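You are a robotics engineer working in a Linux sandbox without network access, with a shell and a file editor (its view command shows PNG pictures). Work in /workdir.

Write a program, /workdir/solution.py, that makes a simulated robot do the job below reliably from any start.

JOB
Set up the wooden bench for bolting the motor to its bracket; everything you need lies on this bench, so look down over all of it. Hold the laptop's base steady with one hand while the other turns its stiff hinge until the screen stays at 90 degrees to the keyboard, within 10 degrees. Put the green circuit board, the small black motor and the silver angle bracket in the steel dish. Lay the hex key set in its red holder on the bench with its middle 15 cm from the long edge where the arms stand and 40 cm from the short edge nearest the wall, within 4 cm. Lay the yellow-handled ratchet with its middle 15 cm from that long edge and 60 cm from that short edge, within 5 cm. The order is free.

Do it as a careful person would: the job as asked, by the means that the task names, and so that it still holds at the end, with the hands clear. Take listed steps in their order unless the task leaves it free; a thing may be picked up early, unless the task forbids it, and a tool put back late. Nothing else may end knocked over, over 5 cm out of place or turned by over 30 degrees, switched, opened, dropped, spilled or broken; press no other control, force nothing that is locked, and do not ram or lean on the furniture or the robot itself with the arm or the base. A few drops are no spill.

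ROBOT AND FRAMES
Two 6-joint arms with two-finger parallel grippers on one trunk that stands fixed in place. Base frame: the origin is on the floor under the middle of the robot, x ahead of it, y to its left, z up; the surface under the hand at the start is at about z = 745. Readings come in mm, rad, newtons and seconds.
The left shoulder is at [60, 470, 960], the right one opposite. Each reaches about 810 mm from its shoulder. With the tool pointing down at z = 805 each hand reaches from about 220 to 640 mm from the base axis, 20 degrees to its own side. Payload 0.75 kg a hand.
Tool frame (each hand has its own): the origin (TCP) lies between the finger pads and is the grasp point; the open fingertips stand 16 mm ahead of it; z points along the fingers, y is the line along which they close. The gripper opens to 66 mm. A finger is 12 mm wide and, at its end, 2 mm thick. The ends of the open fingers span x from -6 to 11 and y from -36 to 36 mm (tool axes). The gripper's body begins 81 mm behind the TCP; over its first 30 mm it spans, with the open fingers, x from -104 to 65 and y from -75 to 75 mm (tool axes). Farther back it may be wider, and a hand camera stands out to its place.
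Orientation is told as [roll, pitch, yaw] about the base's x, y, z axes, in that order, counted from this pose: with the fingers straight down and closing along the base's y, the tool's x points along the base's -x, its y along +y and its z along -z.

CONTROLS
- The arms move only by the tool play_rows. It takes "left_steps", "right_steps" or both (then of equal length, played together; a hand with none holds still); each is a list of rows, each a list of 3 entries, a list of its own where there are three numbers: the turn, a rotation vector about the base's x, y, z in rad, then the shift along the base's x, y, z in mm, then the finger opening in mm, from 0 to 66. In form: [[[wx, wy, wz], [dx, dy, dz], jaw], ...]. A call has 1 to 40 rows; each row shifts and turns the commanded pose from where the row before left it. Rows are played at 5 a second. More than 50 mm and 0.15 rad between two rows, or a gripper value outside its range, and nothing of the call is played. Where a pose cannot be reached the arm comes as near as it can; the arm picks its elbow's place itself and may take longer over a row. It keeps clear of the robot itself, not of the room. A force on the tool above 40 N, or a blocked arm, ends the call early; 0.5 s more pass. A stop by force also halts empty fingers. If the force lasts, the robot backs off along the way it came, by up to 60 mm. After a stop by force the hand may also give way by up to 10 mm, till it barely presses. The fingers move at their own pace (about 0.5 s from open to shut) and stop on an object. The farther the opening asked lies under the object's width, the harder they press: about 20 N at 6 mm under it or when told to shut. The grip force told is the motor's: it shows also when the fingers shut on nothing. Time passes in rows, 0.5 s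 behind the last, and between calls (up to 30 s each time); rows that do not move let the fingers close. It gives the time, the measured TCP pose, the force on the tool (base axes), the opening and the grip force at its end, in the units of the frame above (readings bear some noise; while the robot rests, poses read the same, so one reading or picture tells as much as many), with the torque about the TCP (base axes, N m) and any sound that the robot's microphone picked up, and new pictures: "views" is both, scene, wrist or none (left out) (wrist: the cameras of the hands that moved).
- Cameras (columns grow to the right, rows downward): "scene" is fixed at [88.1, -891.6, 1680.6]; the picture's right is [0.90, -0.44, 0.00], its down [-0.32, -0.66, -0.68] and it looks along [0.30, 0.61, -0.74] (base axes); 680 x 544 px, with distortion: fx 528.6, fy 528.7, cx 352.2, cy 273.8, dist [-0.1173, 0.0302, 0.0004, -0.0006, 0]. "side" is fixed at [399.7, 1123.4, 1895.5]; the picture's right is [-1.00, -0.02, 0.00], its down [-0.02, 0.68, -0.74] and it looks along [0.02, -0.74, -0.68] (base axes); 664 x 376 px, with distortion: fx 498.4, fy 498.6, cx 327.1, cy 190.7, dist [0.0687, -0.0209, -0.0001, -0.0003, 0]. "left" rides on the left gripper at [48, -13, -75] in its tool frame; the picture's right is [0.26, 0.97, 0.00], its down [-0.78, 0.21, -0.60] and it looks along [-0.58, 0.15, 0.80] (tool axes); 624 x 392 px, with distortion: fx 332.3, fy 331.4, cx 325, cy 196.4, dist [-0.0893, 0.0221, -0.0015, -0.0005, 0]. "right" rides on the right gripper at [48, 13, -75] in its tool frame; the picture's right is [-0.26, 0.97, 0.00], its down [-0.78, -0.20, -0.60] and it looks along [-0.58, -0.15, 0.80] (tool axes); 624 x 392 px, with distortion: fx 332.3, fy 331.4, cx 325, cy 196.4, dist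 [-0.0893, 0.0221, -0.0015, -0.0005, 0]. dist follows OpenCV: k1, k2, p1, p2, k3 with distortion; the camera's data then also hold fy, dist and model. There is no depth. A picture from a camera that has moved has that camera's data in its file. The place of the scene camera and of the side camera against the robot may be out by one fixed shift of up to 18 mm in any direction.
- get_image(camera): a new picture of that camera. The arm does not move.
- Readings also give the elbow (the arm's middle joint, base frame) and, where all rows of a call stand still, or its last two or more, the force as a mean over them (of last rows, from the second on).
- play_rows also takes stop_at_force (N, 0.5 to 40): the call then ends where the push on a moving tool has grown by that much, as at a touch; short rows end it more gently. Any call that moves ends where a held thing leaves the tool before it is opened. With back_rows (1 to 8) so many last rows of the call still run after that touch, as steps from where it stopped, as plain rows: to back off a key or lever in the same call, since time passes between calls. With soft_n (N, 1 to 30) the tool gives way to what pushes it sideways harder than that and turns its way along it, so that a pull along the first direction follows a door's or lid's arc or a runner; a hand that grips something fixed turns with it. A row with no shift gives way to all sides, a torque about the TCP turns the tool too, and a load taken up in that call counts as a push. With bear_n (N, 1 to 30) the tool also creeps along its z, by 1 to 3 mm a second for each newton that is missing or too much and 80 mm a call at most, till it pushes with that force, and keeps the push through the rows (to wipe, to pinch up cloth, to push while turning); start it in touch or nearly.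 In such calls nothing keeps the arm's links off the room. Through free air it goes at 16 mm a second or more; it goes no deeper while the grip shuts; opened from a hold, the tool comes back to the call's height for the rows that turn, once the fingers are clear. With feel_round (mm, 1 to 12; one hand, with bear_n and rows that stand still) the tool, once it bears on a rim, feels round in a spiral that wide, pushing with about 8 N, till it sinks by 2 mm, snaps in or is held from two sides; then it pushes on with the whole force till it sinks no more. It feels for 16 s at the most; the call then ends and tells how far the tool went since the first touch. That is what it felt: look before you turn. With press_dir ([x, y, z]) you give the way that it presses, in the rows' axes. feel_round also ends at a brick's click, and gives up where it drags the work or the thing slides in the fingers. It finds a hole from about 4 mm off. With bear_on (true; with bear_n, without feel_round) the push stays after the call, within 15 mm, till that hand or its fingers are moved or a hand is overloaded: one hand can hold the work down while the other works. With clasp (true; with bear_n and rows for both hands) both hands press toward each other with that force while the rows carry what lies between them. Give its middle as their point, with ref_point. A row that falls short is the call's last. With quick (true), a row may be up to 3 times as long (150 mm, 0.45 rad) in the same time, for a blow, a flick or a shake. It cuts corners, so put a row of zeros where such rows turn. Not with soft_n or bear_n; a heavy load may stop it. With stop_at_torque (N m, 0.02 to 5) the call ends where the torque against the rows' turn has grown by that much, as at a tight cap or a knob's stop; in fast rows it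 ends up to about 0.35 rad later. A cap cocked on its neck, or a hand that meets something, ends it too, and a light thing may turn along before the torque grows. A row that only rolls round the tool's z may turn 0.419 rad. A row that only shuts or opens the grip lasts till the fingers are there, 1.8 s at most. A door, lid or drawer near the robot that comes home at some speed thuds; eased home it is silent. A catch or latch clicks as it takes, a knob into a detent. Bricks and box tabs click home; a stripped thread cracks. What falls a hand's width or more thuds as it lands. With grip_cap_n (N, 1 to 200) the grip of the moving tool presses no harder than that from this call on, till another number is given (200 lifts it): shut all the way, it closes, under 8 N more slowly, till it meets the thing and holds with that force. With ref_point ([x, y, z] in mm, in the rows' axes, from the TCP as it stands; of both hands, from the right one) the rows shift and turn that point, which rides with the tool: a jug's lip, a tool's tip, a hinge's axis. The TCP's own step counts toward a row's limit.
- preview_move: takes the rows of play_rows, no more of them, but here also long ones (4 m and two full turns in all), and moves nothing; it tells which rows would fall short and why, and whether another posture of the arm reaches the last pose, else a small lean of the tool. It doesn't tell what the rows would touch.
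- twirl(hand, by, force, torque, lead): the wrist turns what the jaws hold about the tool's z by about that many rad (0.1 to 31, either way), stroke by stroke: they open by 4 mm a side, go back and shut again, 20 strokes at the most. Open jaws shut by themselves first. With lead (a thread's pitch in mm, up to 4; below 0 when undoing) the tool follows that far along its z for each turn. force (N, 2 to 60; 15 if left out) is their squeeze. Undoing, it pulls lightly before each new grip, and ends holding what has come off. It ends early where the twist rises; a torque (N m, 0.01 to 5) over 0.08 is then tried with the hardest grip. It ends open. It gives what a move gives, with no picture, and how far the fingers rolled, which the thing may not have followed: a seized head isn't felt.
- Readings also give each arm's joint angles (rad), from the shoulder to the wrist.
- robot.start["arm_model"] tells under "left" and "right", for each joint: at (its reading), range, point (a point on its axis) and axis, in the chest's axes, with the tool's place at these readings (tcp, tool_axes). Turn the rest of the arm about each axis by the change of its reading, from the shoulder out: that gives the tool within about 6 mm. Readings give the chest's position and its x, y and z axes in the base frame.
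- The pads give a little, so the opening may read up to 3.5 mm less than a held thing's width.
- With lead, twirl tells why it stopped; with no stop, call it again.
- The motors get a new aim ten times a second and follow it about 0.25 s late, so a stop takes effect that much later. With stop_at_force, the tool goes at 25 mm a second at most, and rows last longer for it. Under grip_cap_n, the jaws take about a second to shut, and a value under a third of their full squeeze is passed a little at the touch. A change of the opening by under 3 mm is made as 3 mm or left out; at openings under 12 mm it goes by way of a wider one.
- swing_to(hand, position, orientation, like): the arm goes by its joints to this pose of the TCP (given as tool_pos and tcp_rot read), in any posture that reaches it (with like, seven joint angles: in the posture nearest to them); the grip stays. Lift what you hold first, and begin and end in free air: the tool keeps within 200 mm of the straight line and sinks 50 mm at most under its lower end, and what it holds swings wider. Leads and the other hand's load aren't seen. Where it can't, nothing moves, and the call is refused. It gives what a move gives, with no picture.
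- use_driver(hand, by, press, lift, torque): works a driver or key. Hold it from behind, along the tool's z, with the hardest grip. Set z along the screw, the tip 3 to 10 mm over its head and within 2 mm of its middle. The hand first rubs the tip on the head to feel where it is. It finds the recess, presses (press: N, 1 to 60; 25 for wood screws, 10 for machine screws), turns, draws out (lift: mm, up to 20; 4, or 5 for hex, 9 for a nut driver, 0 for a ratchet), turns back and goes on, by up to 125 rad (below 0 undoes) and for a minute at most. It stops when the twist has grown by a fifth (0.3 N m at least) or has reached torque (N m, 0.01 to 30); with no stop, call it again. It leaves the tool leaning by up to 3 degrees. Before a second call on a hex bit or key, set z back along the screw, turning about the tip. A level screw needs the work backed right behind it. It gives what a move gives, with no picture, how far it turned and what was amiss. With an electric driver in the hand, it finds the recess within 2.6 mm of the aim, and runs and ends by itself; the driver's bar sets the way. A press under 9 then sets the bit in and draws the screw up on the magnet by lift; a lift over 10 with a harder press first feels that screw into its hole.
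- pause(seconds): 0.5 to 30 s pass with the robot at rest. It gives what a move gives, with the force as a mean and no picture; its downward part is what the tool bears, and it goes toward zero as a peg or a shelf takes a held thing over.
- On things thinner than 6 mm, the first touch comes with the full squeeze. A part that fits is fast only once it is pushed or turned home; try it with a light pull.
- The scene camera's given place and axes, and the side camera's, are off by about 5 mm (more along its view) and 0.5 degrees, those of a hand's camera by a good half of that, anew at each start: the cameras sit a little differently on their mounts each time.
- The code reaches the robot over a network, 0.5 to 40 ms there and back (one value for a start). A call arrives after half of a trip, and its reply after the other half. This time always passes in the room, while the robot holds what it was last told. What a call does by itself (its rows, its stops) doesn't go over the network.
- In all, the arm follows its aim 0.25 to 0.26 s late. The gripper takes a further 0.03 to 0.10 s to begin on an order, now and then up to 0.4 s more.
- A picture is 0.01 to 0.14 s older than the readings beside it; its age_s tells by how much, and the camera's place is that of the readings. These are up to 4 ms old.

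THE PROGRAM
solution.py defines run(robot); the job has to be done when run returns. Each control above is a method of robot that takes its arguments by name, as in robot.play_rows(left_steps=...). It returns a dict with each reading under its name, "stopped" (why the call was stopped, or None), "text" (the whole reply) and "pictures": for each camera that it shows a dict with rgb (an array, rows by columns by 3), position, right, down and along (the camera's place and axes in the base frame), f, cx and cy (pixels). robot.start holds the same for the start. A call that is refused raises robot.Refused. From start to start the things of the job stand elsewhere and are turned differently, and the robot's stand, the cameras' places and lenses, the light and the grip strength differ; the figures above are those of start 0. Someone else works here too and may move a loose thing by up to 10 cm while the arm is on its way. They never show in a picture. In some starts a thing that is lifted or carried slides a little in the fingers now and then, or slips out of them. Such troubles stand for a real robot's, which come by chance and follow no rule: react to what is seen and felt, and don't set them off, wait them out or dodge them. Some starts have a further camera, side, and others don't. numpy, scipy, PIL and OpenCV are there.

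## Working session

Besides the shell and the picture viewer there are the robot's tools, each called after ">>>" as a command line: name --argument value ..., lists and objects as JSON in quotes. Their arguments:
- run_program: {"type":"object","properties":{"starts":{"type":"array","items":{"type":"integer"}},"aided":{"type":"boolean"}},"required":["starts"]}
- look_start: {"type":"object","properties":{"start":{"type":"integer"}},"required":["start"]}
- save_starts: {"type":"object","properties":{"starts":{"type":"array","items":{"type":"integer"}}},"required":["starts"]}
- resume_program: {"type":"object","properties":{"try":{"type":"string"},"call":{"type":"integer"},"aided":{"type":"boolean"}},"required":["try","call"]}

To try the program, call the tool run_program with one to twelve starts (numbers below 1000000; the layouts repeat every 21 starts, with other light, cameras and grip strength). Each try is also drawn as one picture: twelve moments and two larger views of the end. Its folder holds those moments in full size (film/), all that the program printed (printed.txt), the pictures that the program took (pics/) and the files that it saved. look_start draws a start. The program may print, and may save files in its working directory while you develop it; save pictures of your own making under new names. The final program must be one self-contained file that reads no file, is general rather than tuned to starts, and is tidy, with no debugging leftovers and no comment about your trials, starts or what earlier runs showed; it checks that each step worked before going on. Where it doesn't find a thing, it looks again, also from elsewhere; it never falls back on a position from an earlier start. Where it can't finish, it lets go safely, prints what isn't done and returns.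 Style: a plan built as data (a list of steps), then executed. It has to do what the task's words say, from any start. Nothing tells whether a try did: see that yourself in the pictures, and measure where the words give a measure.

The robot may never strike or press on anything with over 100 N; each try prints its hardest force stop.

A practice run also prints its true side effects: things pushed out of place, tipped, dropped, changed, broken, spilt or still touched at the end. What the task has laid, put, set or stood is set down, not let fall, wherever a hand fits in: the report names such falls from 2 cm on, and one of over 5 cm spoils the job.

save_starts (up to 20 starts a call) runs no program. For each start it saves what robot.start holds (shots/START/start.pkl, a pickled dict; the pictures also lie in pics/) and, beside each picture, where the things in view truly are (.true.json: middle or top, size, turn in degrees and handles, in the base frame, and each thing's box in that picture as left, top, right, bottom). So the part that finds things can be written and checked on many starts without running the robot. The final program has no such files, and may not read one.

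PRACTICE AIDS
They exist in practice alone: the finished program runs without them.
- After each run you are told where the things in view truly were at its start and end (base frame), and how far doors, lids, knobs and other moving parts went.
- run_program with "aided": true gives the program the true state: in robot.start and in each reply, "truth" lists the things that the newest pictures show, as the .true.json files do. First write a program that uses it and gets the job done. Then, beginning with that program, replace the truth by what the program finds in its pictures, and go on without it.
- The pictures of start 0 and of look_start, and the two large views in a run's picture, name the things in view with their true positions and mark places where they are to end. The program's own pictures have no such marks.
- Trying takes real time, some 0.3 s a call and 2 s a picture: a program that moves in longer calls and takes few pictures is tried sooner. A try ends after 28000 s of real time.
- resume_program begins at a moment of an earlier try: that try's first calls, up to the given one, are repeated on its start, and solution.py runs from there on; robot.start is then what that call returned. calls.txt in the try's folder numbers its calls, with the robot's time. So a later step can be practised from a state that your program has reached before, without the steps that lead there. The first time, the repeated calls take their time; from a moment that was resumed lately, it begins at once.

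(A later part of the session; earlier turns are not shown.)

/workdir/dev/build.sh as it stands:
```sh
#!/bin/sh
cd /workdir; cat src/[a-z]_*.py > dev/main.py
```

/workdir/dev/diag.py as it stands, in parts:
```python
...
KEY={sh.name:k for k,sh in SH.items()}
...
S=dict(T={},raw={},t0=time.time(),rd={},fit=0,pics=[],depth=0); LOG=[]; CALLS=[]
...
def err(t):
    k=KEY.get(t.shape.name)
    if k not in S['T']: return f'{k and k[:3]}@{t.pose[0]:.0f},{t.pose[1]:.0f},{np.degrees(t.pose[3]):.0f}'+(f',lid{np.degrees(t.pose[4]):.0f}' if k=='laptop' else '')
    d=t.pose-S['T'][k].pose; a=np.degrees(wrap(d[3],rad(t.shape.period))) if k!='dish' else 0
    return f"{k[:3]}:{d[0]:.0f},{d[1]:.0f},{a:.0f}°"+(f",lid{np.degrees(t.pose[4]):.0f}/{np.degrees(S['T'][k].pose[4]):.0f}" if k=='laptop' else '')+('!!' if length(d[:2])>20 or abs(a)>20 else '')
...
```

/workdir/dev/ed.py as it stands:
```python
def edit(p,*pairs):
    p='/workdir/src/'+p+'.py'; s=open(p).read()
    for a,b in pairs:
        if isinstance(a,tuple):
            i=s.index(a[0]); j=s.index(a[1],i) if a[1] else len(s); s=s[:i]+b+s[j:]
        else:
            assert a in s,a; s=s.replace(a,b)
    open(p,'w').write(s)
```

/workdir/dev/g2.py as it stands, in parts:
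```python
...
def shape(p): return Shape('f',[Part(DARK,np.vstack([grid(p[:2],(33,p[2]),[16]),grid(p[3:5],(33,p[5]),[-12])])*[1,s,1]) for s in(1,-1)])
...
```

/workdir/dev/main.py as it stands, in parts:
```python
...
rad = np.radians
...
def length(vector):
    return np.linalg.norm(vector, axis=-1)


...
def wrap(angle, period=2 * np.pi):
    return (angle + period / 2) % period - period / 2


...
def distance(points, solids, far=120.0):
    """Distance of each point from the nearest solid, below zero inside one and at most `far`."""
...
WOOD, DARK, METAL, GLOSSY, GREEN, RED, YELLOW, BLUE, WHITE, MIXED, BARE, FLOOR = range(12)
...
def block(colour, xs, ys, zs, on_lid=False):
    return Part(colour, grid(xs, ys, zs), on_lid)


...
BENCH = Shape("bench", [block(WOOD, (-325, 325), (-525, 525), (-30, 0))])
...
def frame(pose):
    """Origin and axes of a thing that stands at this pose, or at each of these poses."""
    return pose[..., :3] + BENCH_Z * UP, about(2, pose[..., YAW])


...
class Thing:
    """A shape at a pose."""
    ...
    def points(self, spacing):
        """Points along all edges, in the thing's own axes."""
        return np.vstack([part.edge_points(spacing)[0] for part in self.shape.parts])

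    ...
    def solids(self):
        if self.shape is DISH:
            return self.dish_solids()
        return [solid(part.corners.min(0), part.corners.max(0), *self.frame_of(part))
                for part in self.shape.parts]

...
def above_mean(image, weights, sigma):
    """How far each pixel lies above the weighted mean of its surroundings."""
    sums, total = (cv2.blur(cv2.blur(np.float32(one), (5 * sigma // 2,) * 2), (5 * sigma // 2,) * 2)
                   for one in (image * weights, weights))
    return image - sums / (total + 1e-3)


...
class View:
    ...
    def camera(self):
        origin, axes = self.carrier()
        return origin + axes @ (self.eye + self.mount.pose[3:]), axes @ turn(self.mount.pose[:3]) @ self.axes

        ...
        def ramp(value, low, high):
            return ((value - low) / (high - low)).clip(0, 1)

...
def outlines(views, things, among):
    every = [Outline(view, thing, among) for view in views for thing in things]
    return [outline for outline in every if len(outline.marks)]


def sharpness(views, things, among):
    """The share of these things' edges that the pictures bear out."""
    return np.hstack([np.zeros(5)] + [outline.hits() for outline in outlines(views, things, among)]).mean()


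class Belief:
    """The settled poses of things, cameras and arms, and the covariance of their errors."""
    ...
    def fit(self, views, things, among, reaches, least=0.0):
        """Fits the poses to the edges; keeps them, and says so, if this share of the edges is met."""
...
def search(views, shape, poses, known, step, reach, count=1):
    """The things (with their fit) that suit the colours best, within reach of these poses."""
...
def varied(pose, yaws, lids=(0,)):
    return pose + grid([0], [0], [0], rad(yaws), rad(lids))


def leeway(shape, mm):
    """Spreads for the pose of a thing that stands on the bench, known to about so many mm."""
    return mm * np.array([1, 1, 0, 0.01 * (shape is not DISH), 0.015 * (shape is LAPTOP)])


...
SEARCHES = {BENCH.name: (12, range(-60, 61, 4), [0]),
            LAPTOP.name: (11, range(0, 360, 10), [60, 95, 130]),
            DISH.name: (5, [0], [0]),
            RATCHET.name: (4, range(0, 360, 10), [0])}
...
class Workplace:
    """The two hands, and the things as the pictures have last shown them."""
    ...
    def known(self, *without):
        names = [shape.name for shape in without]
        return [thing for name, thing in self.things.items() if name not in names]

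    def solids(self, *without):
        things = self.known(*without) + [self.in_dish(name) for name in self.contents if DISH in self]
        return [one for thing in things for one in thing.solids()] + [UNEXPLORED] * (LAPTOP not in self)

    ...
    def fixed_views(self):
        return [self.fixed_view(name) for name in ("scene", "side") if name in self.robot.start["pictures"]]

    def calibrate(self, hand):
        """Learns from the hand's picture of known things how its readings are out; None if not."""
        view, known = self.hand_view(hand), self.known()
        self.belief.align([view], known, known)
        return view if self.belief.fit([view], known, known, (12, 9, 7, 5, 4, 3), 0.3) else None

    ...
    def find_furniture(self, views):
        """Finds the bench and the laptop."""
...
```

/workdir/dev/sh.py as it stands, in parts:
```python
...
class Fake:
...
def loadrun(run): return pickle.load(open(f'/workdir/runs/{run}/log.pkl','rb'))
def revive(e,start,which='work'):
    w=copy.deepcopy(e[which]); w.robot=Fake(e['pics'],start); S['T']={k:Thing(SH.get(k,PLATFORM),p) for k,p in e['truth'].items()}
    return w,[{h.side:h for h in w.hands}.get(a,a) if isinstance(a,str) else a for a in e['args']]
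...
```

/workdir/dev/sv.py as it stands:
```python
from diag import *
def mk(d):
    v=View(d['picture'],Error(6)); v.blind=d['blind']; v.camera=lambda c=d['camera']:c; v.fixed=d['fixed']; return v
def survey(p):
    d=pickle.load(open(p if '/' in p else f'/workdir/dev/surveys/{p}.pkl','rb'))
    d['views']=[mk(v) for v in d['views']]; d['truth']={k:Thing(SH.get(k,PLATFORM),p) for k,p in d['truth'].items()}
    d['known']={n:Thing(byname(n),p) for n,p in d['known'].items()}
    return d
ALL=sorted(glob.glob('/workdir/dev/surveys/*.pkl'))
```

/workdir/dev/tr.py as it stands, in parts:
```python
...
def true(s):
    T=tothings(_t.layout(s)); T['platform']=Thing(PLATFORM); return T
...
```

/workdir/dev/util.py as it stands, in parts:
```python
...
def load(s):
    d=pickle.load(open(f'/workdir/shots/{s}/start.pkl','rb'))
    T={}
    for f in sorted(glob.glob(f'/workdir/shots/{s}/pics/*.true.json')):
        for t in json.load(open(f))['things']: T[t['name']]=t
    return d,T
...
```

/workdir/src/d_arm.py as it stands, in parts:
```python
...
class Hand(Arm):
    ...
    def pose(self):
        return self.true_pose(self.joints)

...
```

View /workdir/dev/m.png

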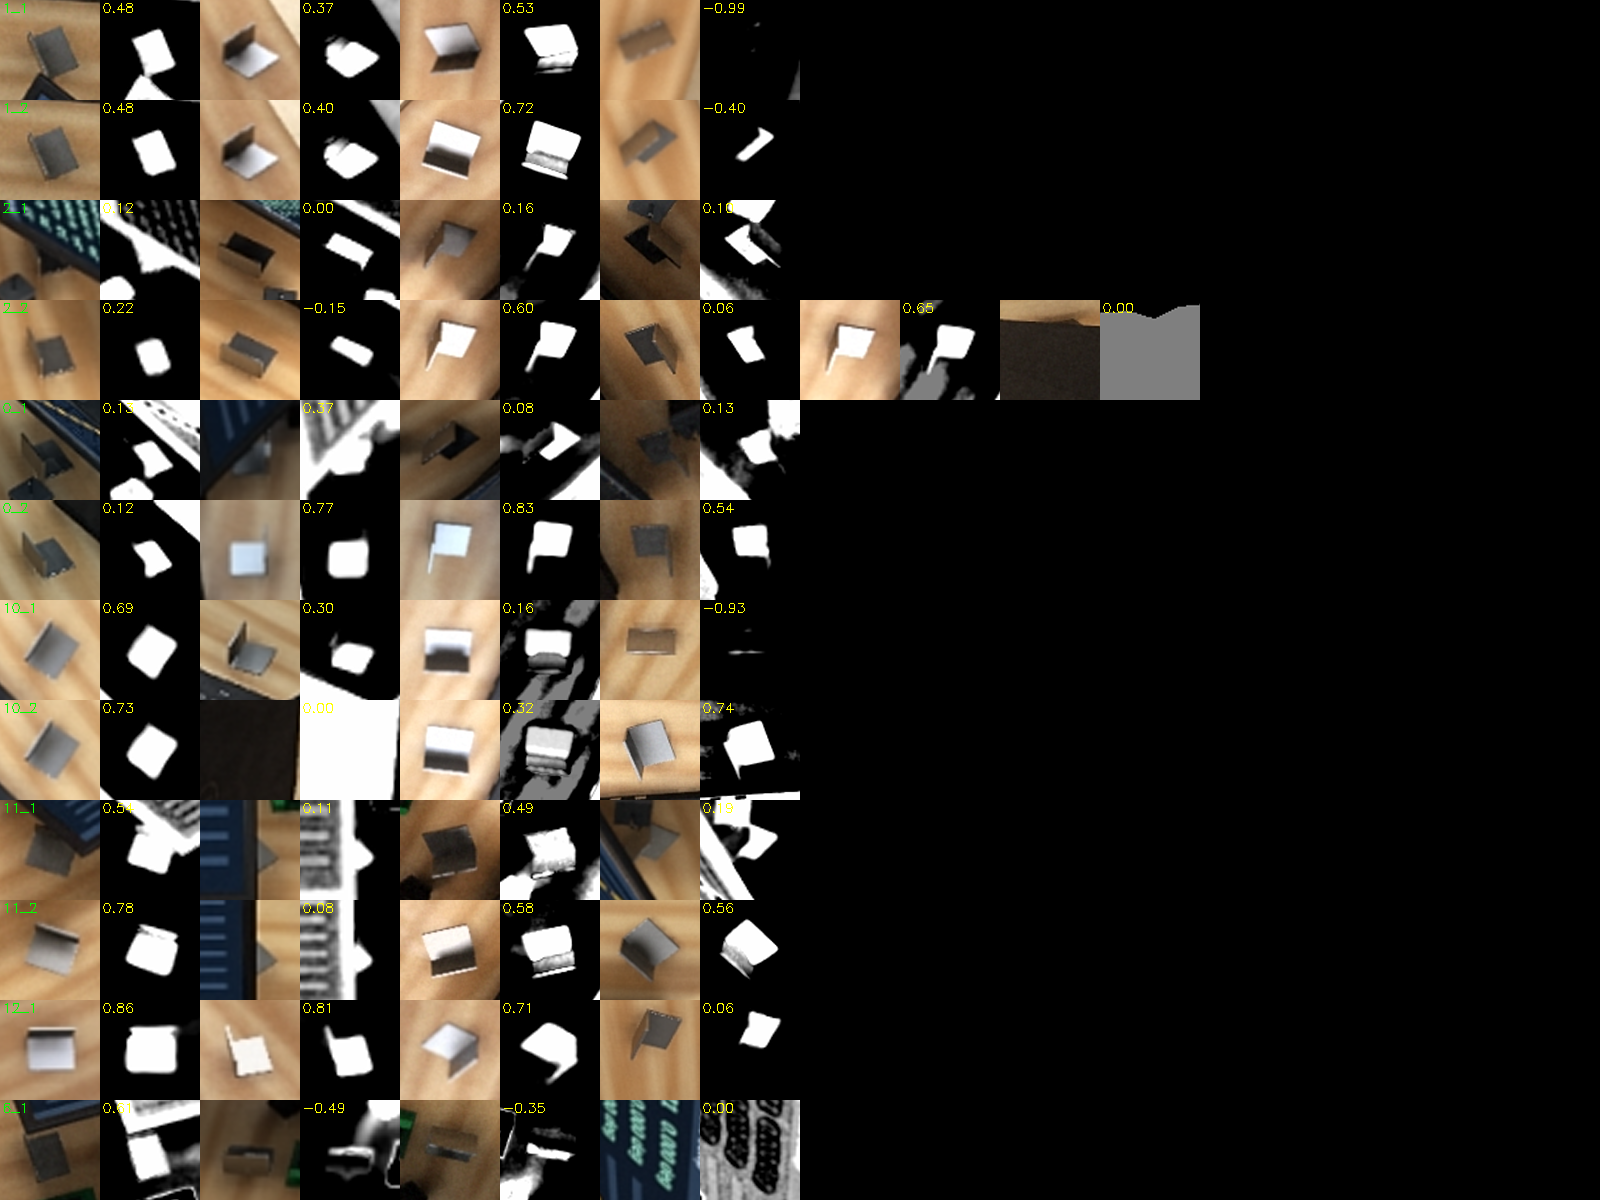

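```bash
cd /workdir; export OMP_NUM_THREADS=1 OPENBLAS_NUM_THREADS=1; cat > dev/b3.py <<'E'
"""surveys from the start pictures"""
from sh import *
for s in range(int(sys.argv[1]),120,2):
    st=pickle.load(open(f'shots/{s}/start.pkl','rb')); T=true(s); S['T']=T
    cams=[c for c in ('scene','side') if c in st['pictures']]
    w=Workplace(Fake([{c:st['pictures'][c]} for c in cams+['left','right']],st)); vs=w.fixed_views(); w.find_furniture(vs); a=err(w[BENCH]),err(w[LAPTOP]); r=[]
    for h in w.hands:
        v=w.calibrate(h); r.append(f'{sharpness([v],w.known(),w.known()):.2f}' if v else 'FAIL')
        if v: vs.append(v)
    print(s,len(cams),*a,'->',*r,err(w[BENCH]),err(w[LAPTOP]),flush=True)
    pickle.dump(dict(views=[dict(picture=v.picture,blind=v.blind,camera=v.camera(),fixed=v.fault is None) for v in vs],truth={k:t.pose for k,t in T.items()},known={n:t.pose for n,t in w.things.items()},contents=[],n=0),open(f'dev/surveys/shot_start{s:03d}.pkl','wb'))
E
(python dev/b3.py 0 > dev/o1.txt 2>&1 &) ; python dev/b3.py 1 > dev/o2.txt 2>&1; sleep 20; sort -n dev/o1.txt dev/o2.txt | awk '{print}' | sed 's/°//g; s/,lid/ /g' | cut -c1-110 | grep -E "FAIL|!!|[-:,](1[0-9]|[2-9][0-9]),|Error"; cat dev/o1.txt dev/o2.txt | wc -l; cat dev/o1.txt dev/o2.txt | awk '$2==1' | wc -l
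```

```text
Still running in the background as job /tmp/bash_jobs.1000/0d63d8a1f82b (pid 5738).
```

```bash
cd /workdir; cat /tmp/bash_jobs.1000/0d63d8a1f82b/stdout; cat dev/o1.txt dev/o2.txt | wc -l; du -sh dev/surveys runs; df -h . | tail -1
```

```text
8 2 ben:2,10,0 lap:2,12,-0 131/130 -> 0.79 0.68 ben:1,7,0 lap:3,11,0 130/130
51 2 ben:-3,6,0 lap:-4,6,1 130/130 -> 0.65 FAIL ben:-2,7,-0 lap:-3,6,1 130/130
62 2 ben:1,23,-0!! lap:-2,22,-0 130/130!! -> 0.80 0.50 ben:-2,19,-0 lap:-2,20,0 131/130
74 2 ben:11,2,0 lap:-0,1,-0 132/130 -> 0.66 0.44 ben:8,2,-0 lap:2,2,-0 132/130
84 2 ben:-2,-20,-0!! lap:-3,-19,0 131/130 -> 0.68 0.58 ben:-0,-21,-0!! lap:-2,-19,0 131/130
93 2 ben:3,2,0 lap:-1,3,1 130/130 -> 0.84 FAIL ben:3,3,0 lap:-0,3,1 130/130
103 2 ben:-2,13,-0 lap:-3,13,0 130/130 -> 0.51 0.53 ben:-3,11,-0 lap:-2,11,0 130/130
105 2 ben:-3,-13,0 lap:-6,-14,-0 130/130 -> 0.48 0.51 ben:-3,-13,0 lap:-4,-15,0 131/130
120
0
120
598M	dev/surveys
3.5G	runs
/dev/vda        252G  6.1G   76G   8% /
```

```bash
cd /workdir; export OMP_NUM_THREADS=1 OPENBLAS_NUM_THREADS=1; cat > /tmp/e.py <<'E'
import sys; sys.path.insert(0,'/workdir/dev')
from ed import edit
edit('b_shapes',('WOOD, DARK, METAL, GLOSSY, GREEN, RED, YELLOW, BLUE, WHITE, MIXED, BARE, FLOOR = range(12)','WOOD, DARK, METAL, MIRROR, GLOSSY, GREEN, RED, YELLOW, BLUE, WHITE, MIXED, BARE, FLOOR = range(13)'),
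('block(METAL, (-25, 25), (17.5, 20), (0, 30))','block(MIRROR, (-25, 25), (17.5, 20), (0, 30))'))
edit('c_view',('''        return np.array([
            woody, dark, metal, np.maximum(dark, 0.7 * metal),''','''        dimmed = ramp(-above_mean(light, 1 - grey, 10), 0.02, 0.25)
        return np.array([
            woody, dark, metal, np.maximum(0.7 * metal, 1.1 * dimmed - 0.5), np.maximum(dark, 0.7 * metal),'''))
E
python /tmp/e.py; sh dev/build.sh
cat > dev/b4.py <<'E'
"""candidates for one shape in the surveys, with their features"""
from sv import *
K=sys.argv[1]; shape=SH[K]; out=[]
for p in ALL[int(sys.argv[2])::int(sys.argv[3])]:
    d=survey(p); T=d['truth']; vs=d['views']
    if shape.name in d['contents']: continue
    off=(d['known']['laptop'].pose-T['laptop'].pose)*[1,1,0,0,0]
    known=[d['known'][n] for n in ('platform','bench','laptop')]+[d['known'].get(t.shape.name) or Thing(t.shape,t.pose+off) for k,t in T.items() if k not in(K,'platform','bench','laptop')]
    step,yaws,_=SEARCHES.get(shape.name,(3.5,range(0,shape.period,15),[0]))
    rough=search(vs,shape,varied(np.r_[d['known']['bench'].pose[:3]-[50,0,0],0,0],yaws),known,step,(330,560),5); cs=[]
    for f0,t in rough:
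        f,t=search(vs,shape,varied(t.pose,np.linspace(-12,12,7)),known,.55*step,5*step)[0]
        Belief({t:leeway(shape,6)}).fit(vs,[t],known+[t],(4,3))
        per=[(round(float(search([v],shape,[t.pose],known,2,2)[0][0]),2),round(float(sharpness([v],[t],known+[t])),2)) for v in vs]
        pts=frame(t.pose)[0]+t.points(10)@frame(t.pose)[1].T
        gap=distance(pts,[s for k in known if k.shape is not BENCH for s in k.solids()]).min()
        cs.append(dict(ok=length((t.pose-T[K].pose-off)[:2])<25,f=f,per=per,gap=gap,pose=t.pose,n=len(outlines(vs,[t],known+[t])),dyaw=np.degrees(wrap(t.pose[3]-T[K].pose[3],rad(shape.period)))))
    out.append((p,cs))
pickle.dump(out,open(f'/tmp/c_{K}_{sys.argv[2]}.pkl','wb'))
E
(python dev/b4.py bracket 0 4 &) ; time python dev/b4.py bracket 1 4; sleep 10; cat > dev/b5.py <<'E'
from sv import *
for p,cs in sorted(sum([pickle.load(open(f,'rb')) for f in glob.glob(f'/tmp/c_{sys.argv[1]}_*.pkl')],[]),key=lambda x:x[0]):
    t=[c for c in cs if c['ok']][:1]; f=sorted([c for c in cs if not c['ok']],key=lambda c:-c['f'])[:1]
    sh=lambda c:f"f {c['f']:5.2f} s {sum(b for a,b in c['per']):4.2f} n{c['n']} gap {c['gap']:3.0f}"
    print(p.split('start')[1][:-4].ljust(5),'T',sh(t[0])+f" dy {t[0]['dyaw']:4.0f}" if t else ' '*35,'| F',sh(f[0]),'<<<' if not t or t[0]['f']<f[0]['f'] else '')
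E
python dev/b5.py bracket
```

```text
1_1   T f  2.25 s 2.75 n4 gap  60 dy    1 | F f  0.58 s 0.20 n1 gap  -3 
1_2   T f  2.42 s 2.79 n4 gap  61 dy    1 | F f  0.33 s 1.03 n4 gap  -1 
0_1   T f  1.37 s 1.96 n4 gap  27 dy   -3 | F f  0.30 s 0.63 n4 gap  -1 
0_2   T f  2.75 s 2.63 n4 gap  30 dy   -1 | F f  0.48 s 0.36 n3 gap  -0 
11_1  T f  1.56 s 2.76 n4 gap  35 dy   -2 | F f  0.50 s 0.28 n4 gap 120 
11_2  T f  2.27 s 2.56 n4 gap  51 dy    0 | F f  0.28 s 0.93 n2 gap  -2 
6_2   T f  5.34 s 5.90 n8 gap  94 dy   -0 | F f  0.65 s 1.81 n8 gap  -0 
7_1   T f  0.95 s 2.57 n4 gap  45 dy    2 | F f  0.32 s 0.13 n1 gap  -3 
8_2   T f  2.50 s 2.59 n4 gap 120 dy   -0 | F f  0.81 s 0.23 n4 gap  76 
9_1   T f  1.86 s 2.77 n4 gap  19 dy    4 | F f  0.36 s 0.75 n4 gap  -1 
001   T f  1.30 s 1.42 n2 gap  60 dy    0 | F f  0.83 s 0.35 n2 gap  -3 
002   T f  0.79 s 1.94 n3 gap  34 dy   -1 | F f  0.43 s 0.80 n3 gap  -1 
005   T f  2.42 s 2.42 n4 gap  21 dy   -4 | F f  0.30 s 0.71 n2 gap  -0 
006   T f  2.14 s 2.42 n4 gap  22 dy    1 | F f  0.42 s 0.41 n2 gap  -3 
009   T f  1.03 s 1.42 n2 gap  20 dy    4 | F f  0.33 s 0.57 n2 gap  -1 
010   T f  2.40 s 2.33 n4 gap  40 dy    2 | F f  0.65 s 0.11 n1 gap   0 
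013   T f  3.06 s 2.58 n4 gap  53 dy   -1 | F f  0.19 s 0.33 n2 gap  24 
014   T f  0.95 s 1.25 n2 gap  35 dy    8 | F f  0.24 s 0.07 n2 gap  -2 
017   T f  1.09 s 1.63 n3 gap  36 dy   -3 | F f  0.12 s 0.45 n1 gap  -1 
018   T f  1.91 s 1.83 n3 gap  24 dy   -0 | F f  0.33 s 1.25 n3 gap  -4 
021   T f  0.53 s 1.05 n3 gap  32 dy    3 | F f  0.48 s 0.96 n4 gap  -1 
022   T f  1.49 s 1.48 n2 gap  60 dy   -1 | F f  0.58 s 0.47 n4 gap  -0 
025   T f  1.61 s 1.79 n3 gap  55 dy   -0 | F f  0.27 s 0.56 n2 gap  -1 
026   T f  2.67 s 2.25 n4 gap  19 dy   -0 | F f  0.17 s 0.84 n3 gap   0 
029   T f  1.72 s 1.57 n3 gap 120 dy    4 | F f  0.27 s 0.77 n3 gap  54 
030   T f  0.71 s 1.07 n2 gap  24 dy   16 | F f  0.38 s 0.64 n2 gap  -1 
033   T f  2.15 s 2.16 n3 gap  63 dy    0 | F f  0.28 s 0.52 n2 gap   0 
034   T f  2.82 s 2.69 n4 gap  52 dy   -0 | F f  0.24 s 1.02 n3 gap  -1 
037   T f  1.33 s 1.47 n2 gap  56 dy    2 | F f  0.17 s 0.80 n3 gap  -0 
038   T f  1.42 s 1.82 n3 gap  35 dy   -1 | F f  0.39 s 0.23 n2 gap   0 
041   T f  2.01 s 1.67 n3 gap  36 dy    0 | F f  0.44 s 0.82 n3 gap   0 
042   T f  0.55 s 1.00 n3 gap  23 dy    0 | F f  0.47 s 0.62 n3 gap   1 
045   T f  1.63 s 2.03 n3 gap  45 dy    3 | F f  0.34 s 1.06 n3 gap  -0 
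046   T f  1.64 s 1.59 n3 gap  52 dy   -0 | F f  0.26 s 0.77 n3 gap  25 
049   T f  0.36 s 0.88 n3 gap  42 dy   -7 | F f  0.46 s 0.44 n1 gap  -3 <<<
050   T f  1.76 s 1.70 n3 gap 119 dy    4 | F f  0.21 s 0.43 n2 gap  46 
053   T f  1.20 s 1.04 n3 gap  33 dy   -1 | F f  0.25 s 0.66 n2 gap  -3 
054   T f  1.59 s 1.52 n3 gap  66 dy    4 | F f  0.50 s 0.61 n2 gap   2 
057   T f  0.68 s 0.70 n3 gap  83 dy   80 | F f  0.34 s 0.43 n2 gap   0 
058   T f  1.17 s 1.39 n2 gap  55 dy    2 | F f  0.19 s 0.62 n3 gap   4 
061   T f  0.81 s 0.46 n2 gap   3 dy   -8 | F f  0.56 s 0.52 n4 gap  -8 
062   T f  1.59 s 1.28 n3 gap  44 dy   -2 | F f  0.42 s 0.61 n3 gap  -1 
065   T f  0.58 s 1.23 n3 gap  35 dy    4 | F f  0.15 s 0.53 n3 gap  -3 
066   T f  1.57 s 2.21 n3 gap  46 dy   -1 | F f  0.42 s 0.95 n3 gap  -1 
069   T f  1.62 s 2.09 n4 gap  22 dy    3 | F f  0.16 s 0.18 n1 gap  -1 
070   T f  1.32 s 1.80 n3 gap  45 dy    3 | F f  0.32 s 0.55 n3 gap  -1 
073   T f  2.16 s 1.87 n4 gap  39 dy   -1 | F f  0.59 s 0.07 n1 gap  -0 
074   T f  0.78 s 0.91 n3 gap  38 dy -177 | F f  0.29 s 0.44 n1 gap  -0 
077   T f  0.91 s 1.58 n3 gap  33 dy    7 | F f  0.34 s 0.25 n2 gap   5 
078   T f  0.53 s 1.43 n3 gap  84 dy    0 | F f  0.33 s 0.68 n2 gap   1 
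081   T f  1.26 s 1.52 n3 gap  24 dy    1 | F f  0.46 s 0.67 n3 gap  -4 
082   T f  0.30 s 0.28 n2 gap  -3 dy  178 | F f  0.35 s 0.67 n2 gap  -1 <<<
085   T f  1.54 s 1.43 n2 gap  60 dy   -0 | F f  0.49 s 0.93 n4 gap  -1 
086   T f  1.27 s 1.86 n3 gap  38 dy    4 | F f  0.25 s 0.18 n1 gap  -3 
089   T f  2.83 s 2.49 n4 gap  21 dy   -1 | F f  0.15 s 0.81 n4 gap  -1 
090   T f  2.00 s 2.11 n4 gap  24 dy    1 | F f  0.25 s 0.56 n2 gap  -3 
093   T f  0.43 s 0.87 n2 gap  18 dy   12 | F f  0.20 s 0.41 n2 gap  -2 
094   T f  2.69 s 2.15 n4 gap  39 dy    1 | F f  0.68 s 0.19 n1 gap  22 
097   T f  2.86 s 2.50 n4 gap  52 dy    0 | F f  0.31 s 0.49 n2 gap  -1 
098   T f  1.18 s 1.97 n3 gap  36 dy    6 | F f  0.39 s 0.16 n2 gap  15 
101   T f  1.67 s 1.63 n3 gap  36 dy   -2 | F f  0.24 s 0.41 n2 gap   0 
102   T f  2.03 s 1.41 n3 gap  26 dy   -3 | F f  0.06 s 0.27 n2 gap   1 
105   T f  0.80 s 1.36 n3 gap  26 dy    3 | F f  0.48 s 0.41 n2 gap   1 
106   T f  0.94 s 1.37 n2 gap  60 dy    4 | F f  0.58 s 0.21 n2 gap  -3 
109   T f  2.13 s 2.04 n3 gap  56 dy   -0 | F f  0.36 s 0.53 n2 gap  -1 
110   T f  2.47 s 2.25 n4 gap  18 dy   -1 | F f  0.26 s 0.82 n2 gap   0 
113   T f  1.44 s 1.47 n2 gap 117 dy    0 | F f  0.50 s 0.96 n3 gap  -1 
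114   T f  0.84 s 1.22 n2 gap  20 dy    8 | F f  0.27 s 0.48 n2 gap  -1 
117   T f  1.93 s 2.03 n3 gap  60 dy    0 | F f  0.34 s 0.61 n3 gap  -1 
118   T f  2.85 s 2.67 n4 gap  51 dy   -1 | F f  0.21 s 0.78 n2 gap  -1 
real	1m39.572s
user	1m35.147s
sys	0m2.849s
```

```bash
cd /workdir; export OMP_NUM_THREADS=1 OPENBLAS_NUM_THREADS=1; for s in 0 6 7 8 9 10 11 12; do echo "$s: $(grep -E 'measure lap|lid holder' runs/017_start$s/log.txt | sed 's/.*lid holder/H/; s/.*,lid/ /' | tr '\n' ' ')"; done; grep -h "inspect" runs/01[67]_*/log.txt | awk '{k=substr($5,1,3); m[k]=m[k]" "$7} END{for(k in m) print k,m[k]}' | cut -c1-700;  sed -n '/^\[4[0-9] /,/^\[6[0-9] /p' runs/017_start8/log.txt | cut -c1-110 | head -14; sed -n '/^\[6[0-9] /,/^\[8[0-9] /p' runs/017_start11/log.txt | cut -c1-110|head -12; grep -B6 -A3 "otherwise" runs/017_start10/log.txt | cut -c1-110
```

```text
0: H right [ 738. -288.  776.] lean 53 spot [-103.3  210.     0. ] lean 80  131/130  95/94  87/86  86/86  86/86 
6: H right [ 650. -291.  780.] lean 28 spot [-103.3  210.     0. ] lean 65  130/130  92/93  92/93  92/93  92/93  92/93 
7: H right [ 685. -287.  777.] lean 46 spot [-103.3  210.     0. ] lean 80  132/130  89/91  89/90  88/90 
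8: H right [ 730. -385.  777.] lean 46 spot [-155.  210.    0.] lean 80  130/130  95/93  86/86  86/85  86/85 
9: H left [538. 185. 782.] lean 0 spot [-51.7 210.    0. ] lean 80  130/130  93/91  93/91  92/91  92/91  92/91 
10: H right [ 500. -166.  782.] lean 0 spot [ 51.7 210.    0. ] lean 80  131/130  93/92  92/92  92/92 
11: H right [ 675. -401.  777.] lean 46 spot [-103.3  210.     0. ] lean 80  129/130  93/94  93/93  93/93 
12: H left [515. -11. 779.] lean 38 spot [-51.7 210.    0. ] lean 80  129/130  95/95  89/88  89/88  89/88 
rat  0.78 0.77 0.76 0.91 0.84 1.01 1.08 0.86 1.02 1.04 0.98 0.78 0.98 0.81 1.06 0.97 0.86 0.98 0.81 0.76 0.96 0.77 0.63 0.98 0.98 0.87 1.06 0.98 0.83 1.08
key  1.12 1.20 1.27 1.27 1.28 1.31 1.22 1.21 1.12 1.06 1.16 1.09 1.23 1.18 1.19 1.24 1.22 1.18 1.20 1.19 1.16 1.25 1.28 1.23 1.25 1.34 1.25 1.11 1.18 1.19 1.15 1.26 1.21 1.22 1.08 1.16 1.20
mot  1.29 1.49 1.37 1.18 1.22 1.14 1.40 1.14 0.90 1.17 1.40 1.28 1.22 1.22 1.12 1.27 1.25 1.28 1.18 1.10 1.36 1.40 1.56 1.19 1.15 1.37 1.12 1.27 1.29 1.12 1.00 0.98 1.20 1.29 1.22 1.21 1.18 1.24 1.18 1.31 1.24 1.14 1.27 1.39 1.38 1.16 1.07 1.40 1.33
dis  0.83 1.27 0.86 1.26 0.89 1.37 0.64 1.07 0.84 1.34 0.64 1.32 0.72 1.28 0.88 1.17 0.85 1.39 0.55 0.95 0.66 1.20 0.56 1.08 0.80 1.22 0.75 1.24 0.81 1.15 0.44 1.12 0.87 1.22 0.66 1.00 0.79 1.24 0.86 1.21 0.56 1.24 0.74 1.18 0.68 1.25 0.62 0.76 1.12 0.94 1.37 0.76 1.17 0.76 1.16
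boa  1.40 1.43 1.48 1.48 1.49 1.44 1.36 1.37 1.37 1.49 1.39 1.34 1.39 1.41 1.45 1.46 1.43 1.33 1.31 1.22 1.26 1.14 0.99 1.50 1.50
bra  1.27 1.19 1.35 1.38 1.42 1.41 1.40 1.34 1.39 1.41 0.76 0.96 1.08 1.30 1.18 1.34 1.32 1.37 1.45 1.36 1.46 1.10 1.22 1.37 1.37 1.38 1.21 1.42 1.41 1.41 1.29 1.12 1.35 1.34 1.26 1.33 1.29 1.40 1.19 1.23
[42 139s]  took w 28.8 off [-0.6  2.8  0.9]
[44 142s]   inspect l dis:2,5,0° m 0.62 s 0.58 J[-0.4 -0.6  0.8  0.9 -0.9 -4. ] B[-1.  4.  2.]
[52 156s] !! put the circuit board in the dish: the dish is not where it was
[57 164s]   calibrate l 0.58 J[-0.5 -0.5  0.7  0.9 -0.9 -3.8] B[-1.  4.  2.] [-1.2 -3.5 -2.2] ben:0,6,0° lap:-
[60 172s]   calibrate r 0.58 J[ 0.   0.4 -0.8  0.1  1.   0.9] B[ 2.  3. -0.] [-5.8 -1.8  1.1] ben:0,6,0° lap:-
[60 172s]  took w 33.5 off [ 1.  -1.  -0.3]
[69 188s]   inspect r mot:-3,-3,1° m 1.27 s 0.55 J[ 0.4 -0.3  0.7 -1.7 -0.6 -2.1] B[-5.  2. -1.]
[69 188s]  put ([296.0, -25.0, 774.0], -31.0, 0, [745.0, 803.0])
[69 188s] move motor left final lean 0 roll 0 [416. 253.   4.] 0
[72 196s] !! put the motor in the dish: the motor is not where it was
[77 203s]   calibrate l 0.61 J[ 0.  -0.2 -0.5  0.9  0.1  4. ] B[-1.  1. -4.] [ 0.6 -0.6  0. ] ben:-1,-4,-0° la
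[80 210s]   calibrate r 0.69 J[ 0.3 -0.4  0.6 -2.  -0.8 -2.2] B[-4.  2.  0.] [ 0.  -1.8  1.1] ben:-1,-3,-0° la
[36 127s]  took w 28.9 off [0.1 2.6 0.9]
[38 132s]   inspect l dis:-2,-5,0° m 0.55 s 0.46 J[-0.1 -0.   0.4  0.5 -0.3  1. ] B[ 2. -4.  1.]
[46 145s]   inspect l dis:-4,-3,0° m 0.95 s 0.35 J[-0.1 -0.1  0.7  0.4 -0.3  0.8] B[ 1. -5.  0.]
[46 145s]  put ([476.0, 176.0, 760.0], -90.0, 4, [749.0, 770.0])
[46 145s] move motor right relay lean 40 roll 0 [290.   0.   0.] 30
[49 155s]   inspect r mot:-9,11,-8° m 1.10 s 0.27 J[-0.2  0.4 -0.5  1.   0.2  0.9] B[-3. -1.  2.]
[49 155s] !! put the motor in the dish: the motor lies otherwise than planned
[49 155s] move motor right relay lean 27 roll 0 [290.  50.   0.] 270
[51 161s]   inspect r mot:-0,2,-2° m 1.36 s 0.75 J[-0.2  0.3 -0.5  0.9  0.3  0.9] B[-1. -1.  1.]
[53 164s]   inspect r mot:-1,2,-1° m 1.40 s 0.71 J[-0.2  0.3 -0.5  0.9  0.3  0.9] B[-2. -1.  1.]
```

```bash
cd /workdir; export OMP_NUM_THREADS=1 OPENBLAS_NUM_THREADS=1; cat > dev/b6.py <<'E'
from sh import *
for a in sys.argv[1:]:
    if '_' in a: L,C,st=loadrun(a); continue
    e=[e for e in L if e['n']==int(a)][-1]; w,args=revive(e,st); s=args[1]
    print(a,'expected',w[s].pose[:4].round(1),'truth',S['T'][KEY[s.name]].pose[:4].round(1))
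E
python dev/b6.py 017_start8 52 017_start11 72 017_start10 49 51 016_start2 102; python dev/sh.py 017_start8 44 52b 017_start11 72b 017_start10 49 51 016_start2 102
```

```text
52 expected [432.1 201.5   0.    0. ] truth [429.  198.    0.   -0.2]
72 expected [292.6 -28.2  -0.    2.6] truth [263.   46.    0.   -0.6]
49 expected [ 221.2 -223.3    0.     0.8] truth [ 240.  -273.     0.    -0.6]
51 expected [ 230.7 -261.8   -0.     0.9] truth [ 240.  -273.     0.    -0.6]
102 expected [ 318.4 -122.6    0.     0.5] truth [ 299.  -191.     0.     2.1]
```

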